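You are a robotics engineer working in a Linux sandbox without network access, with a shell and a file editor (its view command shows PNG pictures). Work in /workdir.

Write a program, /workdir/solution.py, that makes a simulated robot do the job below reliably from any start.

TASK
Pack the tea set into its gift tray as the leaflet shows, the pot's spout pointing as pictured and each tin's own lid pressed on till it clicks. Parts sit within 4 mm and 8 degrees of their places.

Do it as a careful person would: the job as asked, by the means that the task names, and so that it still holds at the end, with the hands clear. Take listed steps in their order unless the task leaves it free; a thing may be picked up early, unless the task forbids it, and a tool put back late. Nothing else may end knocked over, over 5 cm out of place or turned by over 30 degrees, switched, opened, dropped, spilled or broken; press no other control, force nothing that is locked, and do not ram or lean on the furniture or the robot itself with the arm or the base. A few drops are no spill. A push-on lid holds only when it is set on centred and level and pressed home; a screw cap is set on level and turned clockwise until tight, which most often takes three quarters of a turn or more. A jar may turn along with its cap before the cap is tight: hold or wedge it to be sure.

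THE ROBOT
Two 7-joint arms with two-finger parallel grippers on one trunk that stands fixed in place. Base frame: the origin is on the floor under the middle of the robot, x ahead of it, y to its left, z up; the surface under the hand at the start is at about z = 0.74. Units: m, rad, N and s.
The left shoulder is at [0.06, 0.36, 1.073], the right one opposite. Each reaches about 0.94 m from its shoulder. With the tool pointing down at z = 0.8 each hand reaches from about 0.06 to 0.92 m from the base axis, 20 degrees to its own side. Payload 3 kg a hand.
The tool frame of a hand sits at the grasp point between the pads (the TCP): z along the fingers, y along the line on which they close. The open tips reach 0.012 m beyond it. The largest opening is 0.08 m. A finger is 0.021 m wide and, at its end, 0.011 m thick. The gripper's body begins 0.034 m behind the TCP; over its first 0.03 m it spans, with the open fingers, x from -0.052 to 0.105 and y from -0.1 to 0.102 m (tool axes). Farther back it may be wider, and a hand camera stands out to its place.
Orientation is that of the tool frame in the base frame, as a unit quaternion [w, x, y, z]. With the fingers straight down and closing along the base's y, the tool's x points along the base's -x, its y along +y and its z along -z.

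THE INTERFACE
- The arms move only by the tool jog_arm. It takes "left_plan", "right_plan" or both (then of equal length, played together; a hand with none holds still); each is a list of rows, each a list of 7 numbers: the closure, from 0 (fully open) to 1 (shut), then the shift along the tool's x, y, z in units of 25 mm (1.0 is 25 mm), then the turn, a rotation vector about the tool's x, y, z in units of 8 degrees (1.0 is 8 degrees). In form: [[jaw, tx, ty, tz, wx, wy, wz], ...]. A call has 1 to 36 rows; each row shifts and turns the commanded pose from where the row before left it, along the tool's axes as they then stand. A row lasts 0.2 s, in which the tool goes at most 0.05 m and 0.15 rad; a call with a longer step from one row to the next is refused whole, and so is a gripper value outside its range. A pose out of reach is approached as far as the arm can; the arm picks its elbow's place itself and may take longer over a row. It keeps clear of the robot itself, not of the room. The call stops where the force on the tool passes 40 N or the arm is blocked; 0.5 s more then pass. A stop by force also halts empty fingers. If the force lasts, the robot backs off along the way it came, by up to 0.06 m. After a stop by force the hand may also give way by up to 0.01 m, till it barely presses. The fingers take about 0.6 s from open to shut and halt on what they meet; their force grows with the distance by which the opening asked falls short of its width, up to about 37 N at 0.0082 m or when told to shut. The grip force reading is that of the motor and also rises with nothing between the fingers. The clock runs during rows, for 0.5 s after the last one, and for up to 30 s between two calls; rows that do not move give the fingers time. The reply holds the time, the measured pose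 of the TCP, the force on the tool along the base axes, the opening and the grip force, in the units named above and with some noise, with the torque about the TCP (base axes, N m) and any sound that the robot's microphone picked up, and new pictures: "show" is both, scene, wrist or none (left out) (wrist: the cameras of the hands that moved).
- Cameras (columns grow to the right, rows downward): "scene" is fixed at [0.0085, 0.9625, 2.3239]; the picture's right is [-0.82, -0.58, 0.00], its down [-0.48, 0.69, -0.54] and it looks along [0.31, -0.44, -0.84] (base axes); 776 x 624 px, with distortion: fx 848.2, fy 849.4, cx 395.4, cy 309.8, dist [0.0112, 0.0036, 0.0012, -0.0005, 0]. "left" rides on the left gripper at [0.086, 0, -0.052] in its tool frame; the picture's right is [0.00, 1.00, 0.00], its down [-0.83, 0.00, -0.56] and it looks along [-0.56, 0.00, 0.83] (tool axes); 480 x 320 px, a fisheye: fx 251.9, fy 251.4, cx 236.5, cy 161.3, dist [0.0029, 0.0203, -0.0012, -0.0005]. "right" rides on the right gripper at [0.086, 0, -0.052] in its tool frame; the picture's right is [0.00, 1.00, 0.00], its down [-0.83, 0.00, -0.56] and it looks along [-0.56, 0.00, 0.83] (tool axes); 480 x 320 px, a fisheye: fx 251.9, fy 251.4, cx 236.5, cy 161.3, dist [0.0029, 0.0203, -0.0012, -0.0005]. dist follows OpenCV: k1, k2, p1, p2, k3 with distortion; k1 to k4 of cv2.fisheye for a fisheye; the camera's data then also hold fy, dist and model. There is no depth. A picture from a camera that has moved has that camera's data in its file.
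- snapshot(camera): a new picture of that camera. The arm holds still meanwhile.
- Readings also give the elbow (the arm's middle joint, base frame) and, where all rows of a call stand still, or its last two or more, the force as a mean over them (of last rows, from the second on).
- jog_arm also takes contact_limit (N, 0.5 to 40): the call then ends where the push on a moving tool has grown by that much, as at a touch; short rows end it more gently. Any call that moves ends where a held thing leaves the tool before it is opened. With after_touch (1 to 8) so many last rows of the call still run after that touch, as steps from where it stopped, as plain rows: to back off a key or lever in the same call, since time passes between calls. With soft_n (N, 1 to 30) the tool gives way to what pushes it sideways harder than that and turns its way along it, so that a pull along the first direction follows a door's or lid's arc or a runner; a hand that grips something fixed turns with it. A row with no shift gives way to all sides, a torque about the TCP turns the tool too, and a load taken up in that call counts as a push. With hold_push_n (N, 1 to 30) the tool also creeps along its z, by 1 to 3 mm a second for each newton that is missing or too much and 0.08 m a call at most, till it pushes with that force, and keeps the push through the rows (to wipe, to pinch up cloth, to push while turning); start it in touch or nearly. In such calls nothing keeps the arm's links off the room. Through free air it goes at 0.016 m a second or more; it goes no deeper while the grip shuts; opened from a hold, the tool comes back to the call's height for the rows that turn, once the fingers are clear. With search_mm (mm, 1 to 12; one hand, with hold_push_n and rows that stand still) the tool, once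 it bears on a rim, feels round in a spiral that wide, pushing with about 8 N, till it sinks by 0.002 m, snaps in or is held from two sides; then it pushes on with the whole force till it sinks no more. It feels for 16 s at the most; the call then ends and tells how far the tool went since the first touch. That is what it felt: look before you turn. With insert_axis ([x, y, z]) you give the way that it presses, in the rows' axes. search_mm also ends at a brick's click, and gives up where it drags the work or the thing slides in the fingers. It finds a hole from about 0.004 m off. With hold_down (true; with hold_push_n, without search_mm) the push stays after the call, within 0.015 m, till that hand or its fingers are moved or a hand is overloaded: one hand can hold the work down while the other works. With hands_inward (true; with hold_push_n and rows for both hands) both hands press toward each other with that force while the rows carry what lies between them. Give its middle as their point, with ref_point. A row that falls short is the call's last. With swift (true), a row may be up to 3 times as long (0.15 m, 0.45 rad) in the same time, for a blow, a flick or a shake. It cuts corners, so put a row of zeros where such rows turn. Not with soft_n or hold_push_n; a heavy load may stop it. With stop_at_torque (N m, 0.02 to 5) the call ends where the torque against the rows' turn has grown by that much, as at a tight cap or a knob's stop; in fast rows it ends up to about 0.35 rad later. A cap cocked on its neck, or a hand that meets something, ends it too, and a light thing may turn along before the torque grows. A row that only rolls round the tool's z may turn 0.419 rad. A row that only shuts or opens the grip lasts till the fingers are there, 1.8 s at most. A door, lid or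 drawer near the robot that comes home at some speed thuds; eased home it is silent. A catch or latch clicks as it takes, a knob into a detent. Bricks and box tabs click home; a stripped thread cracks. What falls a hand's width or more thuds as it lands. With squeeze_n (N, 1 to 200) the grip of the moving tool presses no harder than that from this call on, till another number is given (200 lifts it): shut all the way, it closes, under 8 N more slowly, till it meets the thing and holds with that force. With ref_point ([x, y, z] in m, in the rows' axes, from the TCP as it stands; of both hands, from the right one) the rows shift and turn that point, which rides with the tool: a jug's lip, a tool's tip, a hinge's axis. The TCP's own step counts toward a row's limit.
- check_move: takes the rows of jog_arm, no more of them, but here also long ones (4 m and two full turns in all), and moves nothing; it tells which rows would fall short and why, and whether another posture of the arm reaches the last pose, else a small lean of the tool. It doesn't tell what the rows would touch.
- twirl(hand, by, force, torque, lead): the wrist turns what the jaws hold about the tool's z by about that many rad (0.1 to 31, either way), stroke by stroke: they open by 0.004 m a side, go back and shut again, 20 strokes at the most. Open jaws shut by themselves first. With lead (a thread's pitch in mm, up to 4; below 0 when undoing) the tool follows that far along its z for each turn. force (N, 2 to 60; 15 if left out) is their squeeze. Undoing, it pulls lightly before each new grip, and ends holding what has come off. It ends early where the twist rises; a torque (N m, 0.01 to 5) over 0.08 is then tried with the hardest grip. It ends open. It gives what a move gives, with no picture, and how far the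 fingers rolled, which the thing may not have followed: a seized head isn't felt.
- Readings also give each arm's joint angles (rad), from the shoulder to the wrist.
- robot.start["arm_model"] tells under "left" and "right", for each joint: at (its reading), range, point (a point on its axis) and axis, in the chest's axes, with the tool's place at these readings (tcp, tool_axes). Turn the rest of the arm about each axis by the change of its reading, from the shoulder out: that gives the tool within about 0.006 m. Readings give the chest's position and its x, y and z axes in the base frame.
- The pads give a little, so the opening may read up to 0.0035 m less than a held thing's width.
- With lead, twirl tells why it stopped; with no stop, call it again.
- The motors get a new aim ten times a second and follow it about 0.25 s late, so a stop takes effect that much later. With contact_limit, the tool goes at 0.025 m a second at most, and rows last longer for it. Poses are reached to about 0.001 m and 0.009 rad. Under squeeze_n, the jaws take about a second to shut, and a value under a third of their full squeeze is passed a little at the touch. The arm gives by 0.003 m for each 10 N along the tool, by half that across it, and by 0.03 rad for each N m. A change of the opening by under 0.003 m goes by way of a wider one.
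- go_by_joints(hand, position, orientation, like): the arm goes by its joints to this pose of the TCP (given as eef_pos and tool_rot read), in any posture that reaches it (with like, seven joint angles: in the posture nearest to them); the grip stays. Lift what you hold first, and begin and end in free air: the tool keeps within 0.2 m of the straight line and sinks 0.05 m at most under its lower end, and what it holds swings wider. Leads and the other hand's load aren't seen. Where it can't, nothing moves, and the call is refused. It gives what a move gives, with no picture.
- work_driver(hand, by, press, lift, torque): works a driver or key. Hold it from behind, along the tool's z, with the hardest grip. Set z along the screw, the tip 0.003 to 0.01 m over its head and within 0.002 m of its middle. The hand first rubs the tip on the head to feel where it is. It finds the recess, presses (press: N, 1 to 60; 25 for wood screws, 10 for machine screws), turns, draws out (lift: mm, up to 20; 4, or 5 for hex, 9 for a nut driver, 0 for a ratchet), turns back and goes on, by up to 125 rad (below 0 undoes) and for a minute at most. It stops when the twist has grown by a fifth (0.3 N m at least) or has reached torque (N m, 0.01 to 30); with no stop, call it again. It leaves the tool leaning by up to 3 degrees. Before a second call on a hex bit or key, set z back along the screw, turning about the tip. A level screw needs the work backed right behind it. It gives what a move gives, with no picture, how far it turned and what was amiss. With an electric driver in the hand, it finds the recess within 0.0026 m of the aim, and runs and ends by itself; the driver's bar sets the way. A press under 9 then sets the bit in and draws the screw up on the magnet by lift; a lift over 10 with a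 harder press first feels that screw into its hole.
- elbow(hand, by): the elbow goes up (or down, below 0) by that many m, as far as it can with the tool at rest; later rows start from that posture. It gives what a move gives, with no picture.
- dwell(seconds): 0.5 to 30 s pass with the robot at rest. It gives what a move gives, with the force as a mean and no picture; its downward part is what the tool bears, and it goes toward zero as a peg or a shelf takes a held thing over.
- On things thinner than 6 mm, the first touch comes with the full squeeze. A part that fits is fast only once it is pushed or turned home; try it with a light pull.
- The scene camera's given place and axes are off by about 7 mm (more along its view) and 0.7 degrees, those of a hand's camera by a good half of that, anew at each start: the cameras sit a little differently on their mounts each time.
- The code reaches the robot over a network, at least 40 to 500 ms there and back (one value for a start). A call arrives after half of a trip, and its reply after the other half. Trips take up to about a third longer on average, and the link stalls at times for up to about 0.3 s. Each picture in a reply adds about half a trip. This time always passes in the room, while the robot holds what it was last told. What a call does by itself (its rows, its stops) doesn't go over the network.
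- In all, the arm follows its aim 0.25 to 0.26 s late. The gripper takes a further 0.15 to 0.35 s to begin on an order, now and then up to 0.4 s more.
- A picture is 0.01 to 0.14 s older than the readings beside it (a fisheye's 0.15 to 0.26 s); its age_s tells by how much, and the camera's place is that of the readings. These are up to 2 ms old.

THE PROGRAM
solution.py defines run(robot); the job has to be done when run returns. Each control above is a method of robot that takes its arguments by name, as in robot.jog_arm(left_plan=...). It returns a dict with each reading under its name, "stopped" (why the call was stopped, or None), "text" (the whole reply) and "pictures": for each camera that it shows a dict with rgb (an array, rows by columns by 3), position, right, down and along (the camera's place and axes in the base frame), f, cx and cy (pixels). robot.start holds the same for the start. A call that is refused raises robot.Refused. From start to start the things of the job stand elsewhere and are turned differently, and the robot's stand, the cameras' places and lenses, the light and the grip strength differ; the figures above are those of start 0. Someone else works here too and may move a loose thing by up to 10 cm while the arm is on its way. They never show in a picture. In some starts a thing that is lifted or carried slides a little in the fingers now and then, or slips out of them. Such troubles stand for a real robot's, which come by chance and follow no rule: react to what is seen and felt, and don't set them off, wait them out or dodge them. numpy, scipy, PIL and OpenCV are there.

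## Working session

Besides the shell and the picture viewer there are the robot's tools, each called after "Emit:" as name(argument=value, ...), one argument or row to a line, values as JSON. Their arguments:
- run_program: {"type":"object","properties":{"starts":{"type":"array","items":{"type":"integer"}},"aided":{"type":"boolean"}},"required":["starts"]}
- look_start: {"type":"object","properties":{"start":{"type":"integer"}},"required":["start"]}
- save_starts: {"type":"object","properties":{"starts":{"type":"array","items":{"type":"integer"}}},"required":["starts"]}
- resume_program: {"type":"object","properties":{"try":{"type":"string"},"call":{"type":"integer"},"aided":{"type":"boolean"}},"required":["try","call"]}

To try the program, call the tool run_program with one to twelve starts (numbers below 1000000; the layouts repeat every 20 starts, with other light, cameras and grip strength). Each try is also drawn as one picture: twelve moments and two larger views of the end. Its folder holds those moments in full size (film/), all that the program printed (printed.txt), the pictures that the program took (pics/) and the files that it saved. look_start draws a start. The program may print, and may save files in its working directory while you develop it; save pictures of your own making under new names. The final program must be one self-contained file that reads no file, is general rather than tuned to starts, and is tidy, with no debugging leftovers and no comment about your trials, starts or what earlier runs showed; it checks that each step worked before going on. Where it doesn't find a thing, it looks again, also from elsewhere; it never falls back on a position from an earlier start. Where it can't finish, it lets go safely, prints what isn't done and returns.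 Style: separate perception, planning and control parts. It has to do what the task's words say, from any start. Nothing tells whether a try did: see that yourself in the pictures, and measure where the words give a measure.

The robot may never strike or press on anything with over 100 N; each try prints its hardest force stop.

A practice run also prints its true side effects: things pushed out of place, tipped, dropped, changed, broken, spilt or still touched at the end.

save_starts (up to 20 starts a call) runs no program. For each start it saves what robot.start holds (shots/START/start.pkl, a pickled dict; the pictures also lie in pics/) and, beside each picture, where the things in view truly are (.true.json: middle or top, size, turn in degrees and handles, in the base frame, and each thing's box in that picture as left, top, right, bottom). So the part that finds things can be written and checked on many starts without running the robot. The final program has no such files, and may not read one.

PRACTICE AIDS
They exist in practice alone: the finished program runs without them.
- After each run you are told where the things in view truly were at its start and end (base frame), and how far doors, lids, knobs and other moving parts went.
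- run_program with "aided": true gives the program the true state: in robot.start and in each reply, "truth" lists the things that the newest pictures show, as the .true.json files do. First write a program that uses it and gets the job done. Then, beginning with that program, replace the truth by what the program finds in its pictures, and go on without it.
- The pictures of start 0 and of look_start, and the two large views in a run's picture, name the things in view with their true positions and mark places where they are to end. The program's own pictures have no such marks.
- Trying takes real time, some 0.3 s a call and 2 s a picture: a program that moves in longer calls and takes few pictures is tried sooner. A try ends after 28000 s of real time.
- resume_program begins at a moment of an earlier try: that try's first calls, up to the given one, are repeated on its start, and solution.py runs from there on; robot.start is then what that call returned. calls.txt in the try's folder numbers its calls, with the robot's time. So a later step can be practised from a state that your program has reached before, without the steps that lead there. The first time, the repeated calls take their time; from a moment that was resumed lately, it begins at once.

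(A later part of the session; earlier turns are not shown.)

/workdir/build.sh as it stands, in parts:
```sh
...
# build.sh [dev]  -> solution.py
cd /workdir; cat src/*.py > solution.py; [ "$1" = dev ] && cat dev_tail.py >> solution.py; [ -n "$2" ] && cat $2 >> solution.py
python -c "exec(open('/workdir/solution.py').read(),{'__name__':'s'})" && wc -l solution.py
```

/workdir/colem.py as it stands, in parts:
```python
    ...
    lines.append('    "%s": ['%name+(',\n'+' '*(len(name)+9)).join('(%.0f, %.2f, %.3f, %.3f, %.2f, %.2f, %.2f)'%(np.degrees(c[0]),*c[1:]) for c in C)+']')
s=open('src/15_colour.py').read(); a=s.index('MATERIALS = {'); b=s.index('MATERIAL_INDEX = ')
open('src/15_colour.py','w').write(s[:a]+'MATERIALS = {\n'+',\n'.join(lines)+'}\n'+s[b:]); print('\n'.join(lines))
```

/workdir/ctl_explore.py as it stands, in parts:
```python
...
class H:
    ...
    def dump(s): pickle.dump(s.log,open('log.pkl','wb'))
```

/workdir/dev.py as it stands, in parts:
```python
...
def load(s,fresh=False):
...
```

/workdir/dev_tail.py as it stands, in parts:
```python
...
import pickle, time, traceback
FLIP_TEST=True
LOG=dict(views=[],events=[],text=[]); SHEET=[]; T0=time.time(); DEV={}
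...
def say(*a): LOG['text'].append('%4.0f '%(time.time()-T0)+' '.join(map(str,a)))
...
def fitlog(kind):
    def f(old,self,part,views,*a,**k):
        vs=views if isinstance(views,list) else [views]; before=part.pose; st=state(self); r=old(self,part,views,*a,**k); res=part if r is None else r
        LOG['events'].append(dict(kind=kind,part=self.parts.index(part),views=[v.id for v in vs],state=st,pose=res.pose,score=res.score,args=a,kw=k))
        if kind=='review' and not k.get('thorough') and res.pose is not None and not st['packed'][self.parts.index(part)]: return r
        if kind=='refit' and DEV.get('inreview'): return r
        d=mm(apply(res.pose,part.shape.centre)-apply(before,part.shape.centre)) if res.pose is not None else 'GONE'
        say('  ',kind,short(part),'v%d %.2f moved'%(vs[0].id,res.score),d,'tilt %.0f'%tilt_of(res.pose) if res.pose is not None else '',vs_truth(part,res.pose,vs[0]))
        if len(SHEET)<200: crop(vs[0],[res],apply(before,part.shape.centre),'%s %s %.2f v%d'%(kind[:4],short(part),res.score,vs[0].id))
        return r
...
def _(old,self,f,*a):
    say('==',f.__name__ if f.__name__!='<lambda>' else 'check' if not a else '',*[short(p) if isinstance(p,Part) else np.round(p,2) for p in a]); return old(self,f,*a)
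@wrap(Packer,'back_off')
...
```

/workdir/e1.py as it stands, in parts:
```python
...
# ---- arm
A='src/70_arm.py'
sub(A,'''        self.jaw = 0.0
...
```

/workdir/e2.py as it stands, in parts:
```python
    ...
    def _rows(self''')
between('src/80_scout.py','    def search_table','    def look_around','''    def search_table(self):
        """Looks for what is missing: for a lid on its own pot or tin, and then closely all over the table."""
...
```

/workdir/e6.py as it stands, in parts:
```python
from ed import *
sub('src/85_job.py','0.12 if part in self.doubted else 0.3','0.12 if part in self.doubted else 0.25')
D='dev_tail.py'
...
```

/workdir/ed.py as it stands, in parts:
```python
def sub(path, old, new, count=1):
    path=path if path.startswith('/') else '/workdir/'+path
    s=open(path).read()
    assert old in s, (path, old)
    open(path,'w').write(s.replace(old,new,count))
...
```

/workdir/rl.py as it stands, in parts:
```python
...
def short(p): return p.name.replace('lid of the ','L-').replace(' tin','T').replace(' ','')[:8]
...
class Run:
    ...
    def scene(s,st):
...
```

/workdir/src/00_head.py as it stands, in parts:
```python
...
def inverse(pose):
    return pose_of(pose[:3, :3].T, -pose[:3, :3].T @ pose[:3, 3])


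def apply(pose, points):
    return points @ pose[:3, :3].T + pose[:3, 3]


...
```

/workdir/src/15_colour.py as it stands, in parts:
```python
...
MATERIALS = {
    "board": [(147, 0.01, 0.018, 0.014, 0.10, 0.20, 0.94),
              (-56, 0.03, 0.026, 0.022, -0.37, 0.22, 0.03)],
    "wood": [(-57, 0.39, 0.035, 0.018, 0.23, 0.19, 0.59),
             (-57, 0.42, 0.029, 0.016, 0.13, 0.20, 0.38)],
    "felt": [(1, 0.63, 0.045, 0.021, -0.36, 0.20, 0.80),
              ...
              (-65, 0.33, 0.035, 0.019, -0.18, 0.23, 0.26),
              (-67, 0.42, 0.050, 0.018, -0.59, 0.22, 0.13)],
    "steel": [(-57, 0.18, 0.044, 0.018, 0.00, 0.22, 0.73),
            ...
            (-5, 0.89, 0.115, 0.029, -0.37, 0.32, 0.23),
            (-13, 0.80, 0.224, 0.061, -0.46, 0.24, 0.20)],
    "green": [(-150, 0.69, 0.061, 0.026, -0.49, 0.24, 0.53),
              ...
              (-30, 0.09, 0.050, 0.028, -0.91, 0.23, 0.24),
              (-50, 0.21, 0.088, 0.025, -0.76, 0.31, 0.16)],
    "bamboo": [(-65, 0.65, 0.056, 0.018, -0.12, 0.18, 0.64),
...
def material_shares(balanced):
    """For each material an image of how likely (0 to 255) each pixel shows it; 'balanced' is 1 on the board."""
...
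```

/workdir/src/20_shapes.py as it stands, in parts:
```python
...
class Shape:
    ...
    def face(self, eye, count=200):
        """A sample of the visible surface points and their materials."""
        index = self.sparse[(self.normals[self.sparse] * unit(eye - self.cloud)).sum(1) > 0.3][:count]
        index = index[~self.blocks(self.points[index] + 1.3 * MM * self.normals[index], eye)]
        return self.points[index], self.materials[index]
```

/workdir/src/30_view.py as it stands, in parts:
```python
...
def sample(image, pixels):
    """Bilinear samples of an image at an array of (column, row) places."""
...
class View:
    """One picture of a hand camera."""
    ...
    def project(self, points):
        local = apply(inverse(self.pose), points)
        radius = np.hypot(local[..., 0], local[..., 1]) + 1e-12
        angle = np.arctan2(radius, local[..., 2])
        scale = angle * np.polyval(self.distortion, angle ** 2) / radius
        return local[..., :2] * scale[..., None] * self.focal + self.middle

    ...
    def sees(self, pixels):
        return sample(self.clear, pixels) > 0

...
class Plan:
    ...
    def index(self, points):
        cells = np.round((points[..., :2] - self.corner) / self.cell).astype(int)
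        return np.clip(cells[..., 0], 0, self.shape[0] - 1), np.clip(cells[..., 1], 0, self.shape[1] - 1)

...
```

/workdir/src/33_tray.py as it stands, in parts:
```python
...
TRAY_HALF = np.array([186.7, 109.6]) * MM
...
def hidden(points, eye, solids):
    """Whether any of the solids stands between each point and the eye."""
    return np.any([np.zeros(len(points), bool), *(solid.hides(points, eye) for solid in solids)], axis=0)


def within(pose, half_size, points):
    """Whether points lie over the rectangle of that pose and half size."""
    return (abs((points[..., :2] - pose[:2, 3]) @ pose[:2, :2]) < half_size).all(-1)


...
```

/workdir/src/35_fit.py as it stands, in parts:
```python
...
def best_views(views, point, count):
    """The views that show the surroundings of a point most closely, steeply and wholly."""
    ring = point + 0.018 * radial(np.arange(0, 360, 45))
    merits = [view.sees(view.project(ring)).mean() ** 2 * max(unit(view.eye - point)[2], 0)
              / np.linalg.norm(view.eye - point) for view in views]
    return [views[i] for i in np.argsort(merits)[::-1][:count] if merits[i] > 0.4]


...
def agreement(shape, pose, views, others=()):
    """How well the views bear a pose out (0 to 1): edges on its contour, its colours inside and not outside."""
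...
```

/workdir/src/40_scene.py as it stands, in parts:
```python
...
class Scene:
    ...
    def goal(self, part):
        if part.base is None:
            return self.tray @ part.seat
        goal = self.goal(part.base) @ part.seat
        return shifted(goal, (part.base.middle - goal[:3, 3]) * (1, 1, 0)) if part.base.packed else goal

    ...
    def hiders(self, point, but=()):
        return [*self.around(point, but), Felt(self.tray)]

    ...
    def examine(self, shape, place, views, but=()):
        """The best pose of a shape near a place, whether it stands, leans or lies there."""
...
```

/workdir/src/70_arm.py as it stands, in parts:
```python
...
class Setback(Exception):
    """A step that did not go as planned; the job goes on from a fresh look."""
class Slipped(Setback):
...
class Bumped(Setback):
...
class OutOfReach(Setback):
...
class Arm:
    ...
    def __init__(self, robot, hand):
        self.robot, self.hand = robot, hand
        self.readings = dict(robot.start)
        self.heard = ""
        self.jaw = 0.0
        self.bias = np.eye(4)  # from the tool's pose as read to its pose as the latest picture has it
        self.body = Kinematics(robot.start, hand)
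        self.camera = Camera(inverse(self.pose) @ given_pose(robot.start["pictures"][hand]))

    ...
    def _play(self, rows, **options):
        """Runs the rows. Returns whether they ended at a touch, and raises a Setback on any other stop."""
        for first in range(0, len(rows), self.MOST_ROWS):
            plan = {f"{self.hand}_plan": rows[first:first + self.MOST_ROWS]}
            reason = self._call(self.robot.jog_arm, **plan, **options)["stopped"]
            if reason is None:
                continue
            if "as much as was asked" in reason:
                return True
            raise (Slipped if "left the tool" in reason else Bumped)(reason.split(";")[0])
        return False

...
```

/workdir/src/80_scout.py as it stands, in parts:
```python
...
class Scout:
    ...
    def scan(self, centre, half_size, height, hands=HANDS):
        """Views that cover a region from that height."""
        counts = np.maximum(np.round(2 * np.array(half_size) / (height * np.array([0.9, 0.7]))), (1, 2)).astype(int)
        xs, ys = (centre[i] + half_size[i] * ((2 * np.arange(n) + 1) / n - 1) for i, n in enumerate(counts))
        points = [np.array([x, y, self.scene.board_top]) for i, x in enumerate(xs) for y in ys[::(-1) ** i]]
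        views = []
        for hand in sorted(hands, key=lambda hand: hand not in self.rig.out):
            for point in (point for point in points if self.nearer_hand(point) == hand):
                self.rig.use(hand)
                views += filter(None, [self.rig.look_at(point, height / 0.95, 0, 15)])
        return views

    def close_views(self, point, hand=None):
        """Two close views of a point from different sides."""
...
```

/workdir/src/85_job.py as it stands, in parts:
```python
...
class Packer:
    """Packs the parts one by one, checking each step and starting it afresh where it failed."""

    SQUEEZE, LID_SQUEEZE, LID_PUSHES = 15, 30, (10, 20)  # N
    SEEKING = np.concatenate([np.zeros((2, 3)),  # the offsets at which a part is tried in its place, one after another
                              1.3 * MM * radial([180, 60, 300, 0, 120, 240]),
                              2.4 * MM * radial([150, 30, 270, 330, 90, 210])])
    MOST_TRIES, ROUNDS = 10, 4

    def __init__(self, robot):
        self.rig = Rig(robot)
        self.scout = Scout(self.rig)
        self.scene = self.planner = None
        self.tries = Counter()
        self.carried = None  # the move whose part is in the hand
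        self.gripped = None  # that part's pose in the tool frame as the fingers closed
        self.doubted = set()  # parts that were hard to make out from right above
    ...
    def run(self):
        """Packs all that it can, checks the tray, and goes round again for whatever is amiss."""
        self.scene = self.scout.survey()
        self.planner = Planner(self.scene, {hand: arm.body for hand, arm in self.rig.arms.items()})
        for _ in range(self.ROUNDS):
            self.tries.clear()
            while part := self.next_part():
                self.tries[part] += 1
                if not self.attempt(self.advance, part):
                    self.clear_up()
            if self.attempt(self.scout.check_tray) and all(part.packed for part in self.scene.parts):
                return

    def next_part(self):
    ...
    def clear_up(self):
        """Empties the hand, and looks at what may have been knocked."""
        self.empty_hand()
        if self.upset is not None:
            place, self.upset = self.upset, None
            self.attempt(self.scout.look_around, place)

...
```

View /workdir/v/a.png

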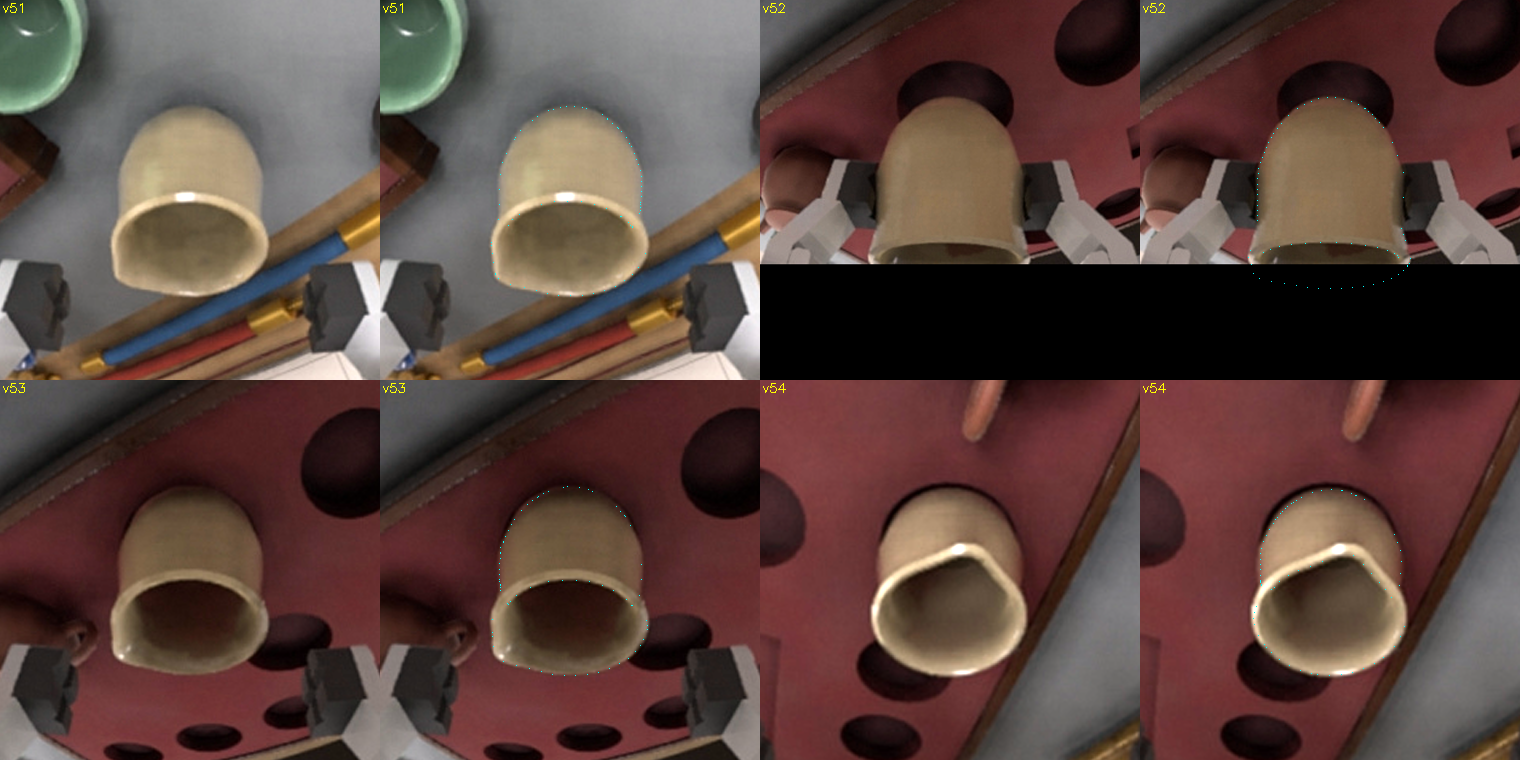

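```bash
cd /workdir; cat > a42.py <<'EOF'
from rl import *
import collections
D=collections.defaultdict(list)
for d in sorted(glob.glob('runs/013_start*'))+[f'runs/012_start{s}' for s in (102,110,112,114,115,118,119)]:
    try: r=Run(d[5:])
    except Exception as e: print(d,e); continue
    n={'left':0,'right':0}; cut=len(r.L['views'])
    if '013' in d:
        for i,v in enumerate(r.L['views']):
            n[v['hand']]+=1
            if n[v['hand']]>=41: cut=i; break
    else:
        def view(i,r=r):
            dd=r.L['views'][i]; v=View(dd['pic'],r.cams[dd['hand']],dd['width']); return v
        r.view=view
    k=0
    for e in r.events:
        if e['kind'] not in('held','refit','review') or e['pose'] is None or max(e['views'])>=cut or e['score']<.25: continue
        sc=r.scene(e['state']); p=sc.parts[e['part']]
        if not within(sc.tray,TRAY_HALF,e['pose'][:3,3]): continue
        v=r.view(e['views'][0]); face,mat=p.shape.face(apply(inverse(e['pose']),v.eye)); pts=apply(e['pose'],face); px=v.project(pts)
        seen=v.sees(px)&~hidden(pts,v.eye,sc.hiders(p.middle,[p])); c=sample(v.balanced,px[seen])
        for m in np.unique(mat[seen]): D[m].append((d,c[mat[seen]==m]))
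pickle.dump(dict(D),open('cache/intray.pkl','wb'))
EOF
time python a42.py; cat > a43.py <<'EOF'
from rl import *
D=pickle.load(open('cache/intray.pkl','rb')); names=list(MATERIALS)
for m,L in D.items():
    sh=np.array([material_shares(c[None].astype(np.float32))[m].mean()/255 for d,c in L if len(c)>15]); c=np.concatenate([c for d,c in L]); s=material_shares(c[None].astype(np.float32))[:,0]/255
    print(names[m],len(sh),'share pct',np.percentile(sh,[0,10,50,90]),'taken by',[(names[k],round(float(s[k].mean()),2)) for k in np.argsort(-s.mean(1))[:4]])
    low=c[s[m]<.3]; r,g,b=np.log(low+.06).T; a,b=r-g,b-g; br=np.log(low.mean(1)+.06)
    X=np.c_[a,b,br*.25].astype(np.float32); _,lab,cen=cv2.kmeans(X,3,None,(3,50,1e-4),3,cv2.KMEANS_PP_CENTERS)
    for k in range(3):
        x=X[lab[:,0]==k]; h=np.arctan2(cen[k,1],cen[k,0]); u=x[:,0]*np.cos(h)+x[:,1]*np.sin(h); w=x[:,1]*np.cos(h)-x[:,0]*np.sin(h)
        print('     (%.0f, %.2f, %.3f, %.3f, %.2f, %.2f) frac %.2f'%(np.degrees(h),u.mean(),u.std(),w.std(),x[:,2].mean()*4,x[:,2].std()*4,len(x)/len(c)))
EOF
python a43.py
```

```text
Traceback (most recent call last):
  File "/workdir/a42.py", line 18, in <module>
    if e['kind'] not in('held','refit','review') or e['pose'] is None or max(e['views'])>=cut or e['score']<.25: continue
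                                                                         ~~~^^^^^^^^^^^^
ValueError: max() iterable argument is empty

real	0m6.653s
user	0m6.502s
sys	0m0.176s
Traceback (most recent call last):
  File "/workdir/a43.py", line 2, in <module>
    D=pickle.load(open('cache/intray.pkl','rb')); names=list(MATERIALS)
                  ~~~~^^^^^^^^^^^^^^^^^^^^^^^^^
FileNotFoundError: [Errno 2] No such file or directory: 'cache/intray.pkl'
```

```bash
cd /workdir; sed -i "s/max(e\['views'\])>=cut/max(e['views'] or [999])>=cut/" a42.py; time python a42.py; python a43.py
```

```text
Traceback (most recent call last):
  File "/workdir/a42.py", line 21, in <module>
    v=r.view(e['views'][0]); face,mat=p.shape.face(apply(inverse(e['pose']),v.eye)); pts=apply(e['pose'],face); px=v.project(pts)
  File "/workdir/a42.py", line 14, in view
    dd=r.L['views'][i]; v=View(dd['pic'],r.cams[dd['hand']],dd['width']); return v
                          ~~~~^^^^^^^^^^^^^^^^^^^^^^^^^^^^^^^^^^^^^^^^^^
  File "<string>", line 468, in __init__
  File "<string>", line 508, in update_mask
IndexError: too many indices for array: array is 1-dimensional, but 2 were indexed

real	0m56.185s
user	0m55.730s
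sys	0m0.559s
Traceback (most recent call last):
  File "/workdir/a43.py", line 2, in <module>
    D=pickle.load(open('cache/intray.pkl','rb')); names=list(MATERIALS)
                  ~~~~^^^^^^^^^^^^^^^^^^^^^^^^^
FileNotFoundError: [Errno 2] No such file or directory: 'cache/intray.pkl'
```

```bash
cd /workdir; python - <<'EOF'
s=open('a42.py').read(); i=s.index('    else:\n        def view'); j=s.index('    k=0'); open('a42.py','w').write(s[:i]+s[j:])
EOF
time python a42.py; python a43.py
```

```text
clay 228 share pct [0.67 0.83 0.9  0.96] taken by [('clay', 0.9), ('hollow', 0.59), ('red', 0.07), ('brown', 0.01)]
     (-11, 0.54, 0.057, 0.059, -0.49, 0.19) frac 0.01
     (-18, 0.23, 0.061, 0.054, -0.36, 0.38) frac 0.01
     (-7, 0.62, 0.051, 0.067, -0.89, 0.23) frac 0.01
hollow 35 share pct [0.59 0.67 0.81 0.9 ] taken by [('hollow', 0.79), ('clay', 0.59), ('red', 0.54), ('felt', 0.01)]
     (1, 0.83, 0.054, 0.032, -2.05, 0.12) frac 0.02
     (-14, 0.29, 0.063, 0.059, -0.74, 0.30) frac 0.02
     (-0, 0.93, 0.047, 0.027, -1.97, 0.10) frac 0.02
cream 92 share pct [0.12 0.25 0.39 0.56] taken by [('cream', 0.39), ('wood', 0.3), ('steel', 0.18), ('black', 0.11)]
     (-54, 0.29, 0.069, 0.021, 0.02, 0.18) frac 0.26
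     (-35, 0.56, 0.078, 0.095, -1.36, 0.21) frac 0.03
     (-51, 0.35, 0.038, 0.035, -0.60, 0.24) frac 0.21
steel 276 share pct [0.13 0.32 0.65 0.79] taken by [('steel', 0.61), ('white', 0.38), ('cream', 0.23), ('black', 0.09)]
     (-104, 0.20, 0.082, 0.089, -0.32, 0.60) frac 0.04
     (-12, 0.70, 0.160, 0.043, -0.88, 0.29) frac 0.03
     (-30, 0.27, 0.087, 0.057, -0.51, 0.26) frac 0.17
red 139 share pct [0.17 0.3  0.64 0.79] taken by [('red', 0.63), ('hollow', 0.41), ('felt', 0.05), ('clay', 0.05)]
     (-4, 1.36, 0.095, 0.058, -1.49, 0.20) frac 0.07
     (-5, 0.45, 0.145, 0.073, -0.08, 0.29) frac 0.05
     (-8, 1.48, 0.053, 0.061, -1.13, 0.19) frac 0.11
green 126 share pct [0.13 0.49 0.79 0.87] taken by [('green', 0.76), ('celadon', 0.1), ('cream', 0.0), ('steel', 0.0)]
     (-134, 0.66, 0.096, 0.087, -1.57, 0.15) frac 0.03
     (-58, 0.23, 0.143, 0.131, -0.84, 0.64) frac 0.02
     (-107, 0.41, 0.064, 0.096, -1.54, 0.20) frac 0.04
black 114 share pct [0.08 0.17 0.52 0.69] taken by [('black', 0.52), ('brown', 0.15), ('felt', 0.12), ('red', 0.08)]
     (2, 0.28, 0.053, 0.052, -1.39, 0.29) frac 0.23
     (-95, 0.06, 0.079, 0.080, -0.38, 0.36) frac 0.04
     (3, 0.48, 0.098, 0.060, -1.73, 0.27) frac 0.09
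bamboo 84 share pct [0.48 0.64 0.82 0.89] taken by [('bamboo', 0.76), ('wood', 0.09), ('clay', 0.01), ('hollow', 0.01)]
     (-52, 0.51, 0.078, 0.046, -0.15, 0.30) frac 0.12
     (-66, 0.95, 0.070, 0.039, -0.96, 0.11) frac 0.07
     (-21, 0.55, 0.085, 0.115, -0.46, 0.43) frac 0.01
brown 67 share pct [0.3  0.58 0.78 0.82] taken by [('brown', 0.73), ('black', 0.25), ('hollow', 0.12), ('clay', 0.11)]
     (-10, 0.54, 0.088, 0.059, -1.24, 0.36) frac 0.04
     (-16, 0.36, 0.049, 0.045, -1.12, 0.35) frac 0.10
     (-23, 0.08, 0.024, 0.020, -0.39, 0.48) frac 0.01
celadon 134 share pct [0.24 0.61 0.86 0.94] taken by [('celadon', 0.81), ('green', 0.38), ('steel', 0.01), ('cream', 0.01)]
     (-101, 0.27, 0.041, 0.061, -0.90, 0.32) frac 0.02
     (-128, 0.38, 0.042, 0.024, -0.89, 0.21) frac 0.05
     (-76, 0.17, 0.055, 0.082, -0.31, 0.35) frac 0.02
white 132 share pct [0.27 0.45 0.86 0.92] taken by [('white', 0.76), ('steel', 0.63), ('brown', 0.08), ('black', 0.07)]
     (-26, 0.15, 0.046, 0.023, -0.15, 0.23) frac 0.04
     (-21, 0.26, 0.047, 0.033, -0.64, 0.21) frac 0.03
     (-41, 0.15, 0.023, 0.020, -0.67, 0.16) frac 0.05
blue 145 share pct [0.34 0.68 0.89 0.95] taken by [('blue', 0.85), ('black', 0.0), ('board', 0.0), ('felt', 0.0)]
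     (50, 0.52, 0.083, 0.156, -1.21, 0.34) frac 0.02
     (99, 0.57, 0.092, 0.144, -1.51, 0.29) frac 0.03
     (70, 0.30, 0.142, 0.065, -0.58, 0.39) frac 0.03
real	5m33.615s
user	5m27.978s
sys	0m2.593s
```

```bash
cd /workdir; cat > a44.py <<'EOF'
from rl import *
import collections,copy
OLD=copy.deepcopy(MATERIALS); NEW=copy.deepcopy(MATERIALS)
NEW['cream']+=[(-53, 0.29, 0.040, 0.020, 0.00, 0.20, 0.35),(-51, 0.35, 0.040, 0.032, -0.60, 0.24, 0.35)]
NEW['red']+=[(-7, 1.43, 0.080, 0.050, -1.25, 0.25, 0.20)]
NEW['black']+=[(2, 0.26, 0.050, 0.045, -1.35, 0.27, 0.15)]
S=collections.defaultdict(list); FP=[]
def both(f,vs):
    out=[]
    for M in(OLD,NEW):
        MATERIALS.update(M)
        for v in vs: v.__dict__.pop('shares',None)
        out.append(f())
    return out
for d in sys.argv[1:] if (sys:=__import__('sys')) else 0:
    r=Run(d); n={'left':0,'right':0}; cut=len(r.L['views'])
    if '013' in d:
        for i,v in enumerate(r.L['views']):
            n[v['hand']]+=1
            if n[v['hand']]>=41: cut=i; break
    for e in r.events:
        if e['kind'] not in('held','refit','review') or e['pose'] is None or max(e['views'] or [999])>=cut or e['score']<.2: continue
        sc=r.scene(e['state']); p=sc.parts[e['part']]
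        if not any(k in p.name for k in('jug','black','red tin','tortoise','white')): continue
        vs=[r.view(i) for i in e['views'][:2]]; o=sc.hiders(p.middle,[p]); tr=bool(within(sc.tray,TRAY_HALF,e['pose'][:3,3]))
        S[(short(p)[:6] if 'cup' not in p.name else 'white',e['kind']=='held',tr)].append(both(lambda:agreement(p.shape,e['pose'],vs,o),vs))
    sc=r.scene(r.L['survey']); vs=[r.view(i) for i in range(2,6)]; lid=sc.parts[8]
    for p in sc.parts[3:5]:
        pl=sc.goal(p)[:3,3]; FP.append(both(lambda:sc.examine(lid.shape,pl,best_views(vs,pl,2)).score,vs))
for k in sorted(S): a=np.array(S[k]); print(k,len(a),'min',a.min(0),'mean',a.mean(0))
print('false lid',np.max(FP,0))
EOF
(timeout 560 python a44.py 013_start201 013_start203 013_start206 013_start211 013_start214 012_start110 > o1.txt &  timeout 560 python a44.py 013_start200 013_start207 013_start208 013_start210 012_start118 > o2.txt; wait); cat o1.txt o2.txt
```

```text
('L-blac', False, False) 15 min [0.63 0.56] mean [0.7  0.65]
('L-blac', True, True) 1 min [0.57 0.63] mean [0.57 0.63]
('L-redT', False, False) 20 min [0.78 0.78] mean [0.83 0.83]
('L-redT', True, True) 3 min [0.58 0.59] mean [0.59 0.61]
('blackT', False, False) 28 min [0.5  0.46] mean [0.66 0.63]
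('blackT', False, True) 11 min [0.37 0.52] mean [0.54 0.63]
('blackT', True, False) 1 min [0.51 0.51] mean [0.51 0.51]
('blackT', True, True) 5 min [0.49 0.6 ] mean [0.52 0.65]
('jug', False, False) 18 min [0.64 0.59] mean [0.73 0.73]
('jug', False, True) 12 min [0.29 0.63] mean [0.49 0.72]
('jug', True, True) 6 min [0.3  0.65] mean [0.46 0.72]
('redT', False, False) 25 min [0.64 0.62] mean [0.7  0.68]
('redT', False, True) 15 min [0.29 0.38] mean [0.52 0.6 ]
('redT', True, False) 1 min [0.77 0.71] mean [0.77 0.71]
('redT', True, True) 13 min [0.52 0.62] mean [0.62 0.7 ]
('tortoi', False, False) 5 min [0.68 0.67] mean [0.71 0.69]
('tortoi', False, True) 5 min [0.56 0.54] mean [0.57 0.55]
('tortoi', True, True) 2 min [0.39 0.37] mean [0.39 0.38]
('white', False, False) 13 min [0.47 0.46] mean [0.77 0.77]
('white', False, True) 10 min [0.67 0.67] mean [0.73 0.73]
('white', True, True) 2 min [0.61 0.61] mean [0.62 0.62]
false lid [0. 0.]
('L-blac', False, False) 15 min [0.65 0.58] mean [0.76 0.72]
('L-blac', True, True) 5 min [0.56 0.57] mean [0.61 0.63]
('L-redT', False, False) 16 min [0.74 0.73] mean [0.83 0.83]
('L-redT', True, True) 2 min [0.52 0.52] mean [0.68 0.69]
('blackT', False, False) 22 min [0.49 0.44] mean [0.66 0.61]
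('blackT', False, True) 17 min [0.42 0.54] mean [0.53 0.64]
('blackT', True, True) 4 min [0.42 0.54] mean [0.5  0.62]
('jug', False, False) 15 min [0.66 0.63] mean [0.75 0.74]
('jug', False, True) 15 min [0.29 0.6 ] mean [0.56 0.74]
('jug', True, True) 5 min [0.35 0.68] mean [0.51 0.75]
('redT', False, False) 18 min [0.57 0.56] mean [0.68 0.67]
('redT', False, True) 16 min [0.41 0.44] mean [0.55 0.61]
('redT', True, False) 1 min [0.61 0.6 ] mean [0.61 0.6 ]
('redT', True, True) 8 min [0.61 0.65] mean [0.64 0.68]
('tortoi', False, False) 8 min [0.6  0.58] mean [0.66 0.65]
('tortoi', False, True) 9 min [0.6  0.58] mean [0.61 0.6 ]
('tortoi', True, False) 2 min [0.63 0.63] mean [0.64 0.64]
('tortoi', True, True) 1 min [0.59 0.58] mean [0.59 0.58]
('white', False, False) 11 min [0.65 0.65] mean [0.79 0.79]
('white', False, True) 18 min [0.42 0.42] mean [0.73 0.73]
('white', True, True) 2 min [0.37 0.37] mean [0.39 0.39]
false lid [0. 0.]
```

```bash
cd /workdir; sed -i "s/^NEW\['cream'\].*/NEW['cream']+=[(-53, 0.29, 0.040, 0.020, 0.00, 0.20, 0.25),(-52, 0.37, 0.035, 0.030, -0.55, 0.22, 0.14)]/" a44.py; sed -i "s/for k in('jug','black','red tin','tortoise','white')/for k in('jug','black')/" a44.py
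(timeout 560 python a44.py 013_start201 013_start203 013_start206 013_start211 013_start214 012_start110 > o1.txt &  timeout 560 python a44.py 013_start200 013_start207 013_start208 013_start210 012_start118 > o2.txt; wait); cat o1.txt o2.txt
```

```text
('L-blac', False, False) 15 min [0.63 0.59] mean [0.7  0.68]
('L-blac', True, True) 1 min [0.57 0.62] mean [0.57 0.62]
('blackT', False, False) 28 min [0.5  0.47] mean [0.66 0.64]
('blackT', False, True) 11 min [0.37 0.52] mean [0.54 0.63]
('blackT', True, False) 1 min [0.51 0.51] mean [0.51 0.51]
('blackT', True, True) 5 min [0.49 0.61] mean [0.52 0.65]
('jug', False, False) 18 min [0.64 0.6 ] mean [0.73 0.73]
('jug', False, True) 12 min [0.29 0.59] mean [0.49 0.68]
('jug', True, True) 6 min [0.3 0.6] mean [0.46 0.69]
false lid [0. 0.]
('L-blac', False, False) 15 min [0.65 0.61] mean [0.76 0.74]
('L-blac', True, True) 5 min [0.56 0.57] mean [0.61 0.63]
('blackT', False, False) 22 min [0.49 0.46] mean [0.66 0.63]
('blackT', False, True) 17 min [0.42 0.54] mean [0.53 0.64]
('blackT', True, True) 4 min [0.42 0.54] mean [0.5  0.62]
('jug', False, False) 15 min [0.66 0.63] mean [0.75 0.74]
('jug', False, True) 15 min [0.29 0.56] mean [0.56 0.71]
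('jug', True, True) 5 min [0.35 0.65] mean [0.51 0.73]
false lid [0. 0.]
```

```bash
cd /workdir; python - <<'EOF'
from ed import *
sub('src/15_colour.py','''              (-67, 0.42, 0.050, 0.018, -0.59, 0.22, 0.13)],''','''              (-67, 0.42, 0.050, 0.018, -0.59, 0.22, 0.13),
              (-53, 0.29, 0.040, 0.020, 0.00, 0.20, 0.25),
              (-52, 0.37, 0.035, 0.030, -0.55, 0.22, 0.14)],''')
sub('src/15_colour.py','''            (-13, 0.80, 0.224, 0.061, -0.46, 0.24, 0.20)],''','''            (-13, 0.80, 0.224, 0.061, -0.46, 0.24, 0.20),
            (-7, 1.43, 0.080, 0.050, -1.25, 0.25, 0.20)],''')
sub('src/15_colour.py','''              (-50, 0.21, 0.088, 0.025, -0.76, 0.31, 0.16)],''','''              (-50, 0.21, 0.088, 0.025, -0.76, 0.31, 0.16),
              (2, 0.26, 0.050, 0.045, -1.35, 0.27, 0.15)],''')
sub('src/80_scout.py','''height / 0.95, 0, 15)])
        return views''','''height / 0.95, 0, 15)])
        if not views:
            raise OutOfReach(f"no camera gets a view of the place at {centre[:2].round(2)}")
        return views''')
sub('src/70_arm.py','''        self.heard = ""
        self.jaw = 0.0''','''        self.heard = ""
        self.knocks = 0  # moves that the robot broke off because the arm ran into something
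        self.jaw = 0.0''')
sub('src/70_arm.py','''            raise (Slipped if "left the tool" in reason else Bumped)(reason.split(";")[0])
''','''            if "left the tool" in reason:
                raise Slipped("the part has left the fingers")
            self.knocks += 1
            raise Bumped(reason.split(";")[0])
''')
sub('src/85_job.py','''    MOST_TRIES, ROUNDS = 10, 4
''','''    MOST_TRIES, MOST_KNOCKS, ROUNDS = 10, 4, 4
''')
sub('src/85_job.py','''                    self.clear_up()
            if self''','''                    self.clear_up()
                if sum(arm.knocks for arm in self.rig.arms.values()) > self.MOST_KNOCKS:
                    raise Setback("the arms keep running into something")
            if self''')
sub('dev_tail.py','FLIP_TEST=True','FLIP_TEST=False; BUDGET=3900')
sub('dev_tail.py',"""    say('==',f.__name__""","""    DEV['n']=DEV.get('n',0)+1
    if (time.time()-T0>BUDGET or DEV['n']>90) and not DEV.get('abort'): DEV['abort']=1; raise RuntimeError('DEV ABORT')
    say('==',f.__name__""")
sub('dev_tail.py',"        if kind=='refit' and DEV.get('inreview'): return r","        if not vs or kind=='refit' and DEV.get('inreview'): return r")
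EOF
./build.sh dev; grep -n "@ inverse(self\.\|inverse(self.pose)" src/*.py; python t7.py 3 | tail -3
```

```text
2556 solution.py
src/30_view.py:95:        local = apply(inverse(self.pose), points)
src/35_fit.py:24:        back = inverse(self.pose)
src/40_scene.py:159:                part.pose = tray @ inverse(self.tray) @ part.pose
src/70_arm.py:40:        self.camera = Camera(inverse(self.pose) @ given_pose(robot.start["pictures"][hand]))
3 7s pot:r(54>0) blackT:r(10>10) L-redT:r[g7/4] L-greenT:r[g7/4] L-blackT:r[g5/4] scoop:r[g7/4] cup1(gre:l(10>10) cup2(whi:l(20>20) cup5(whi:l(30>30)
```

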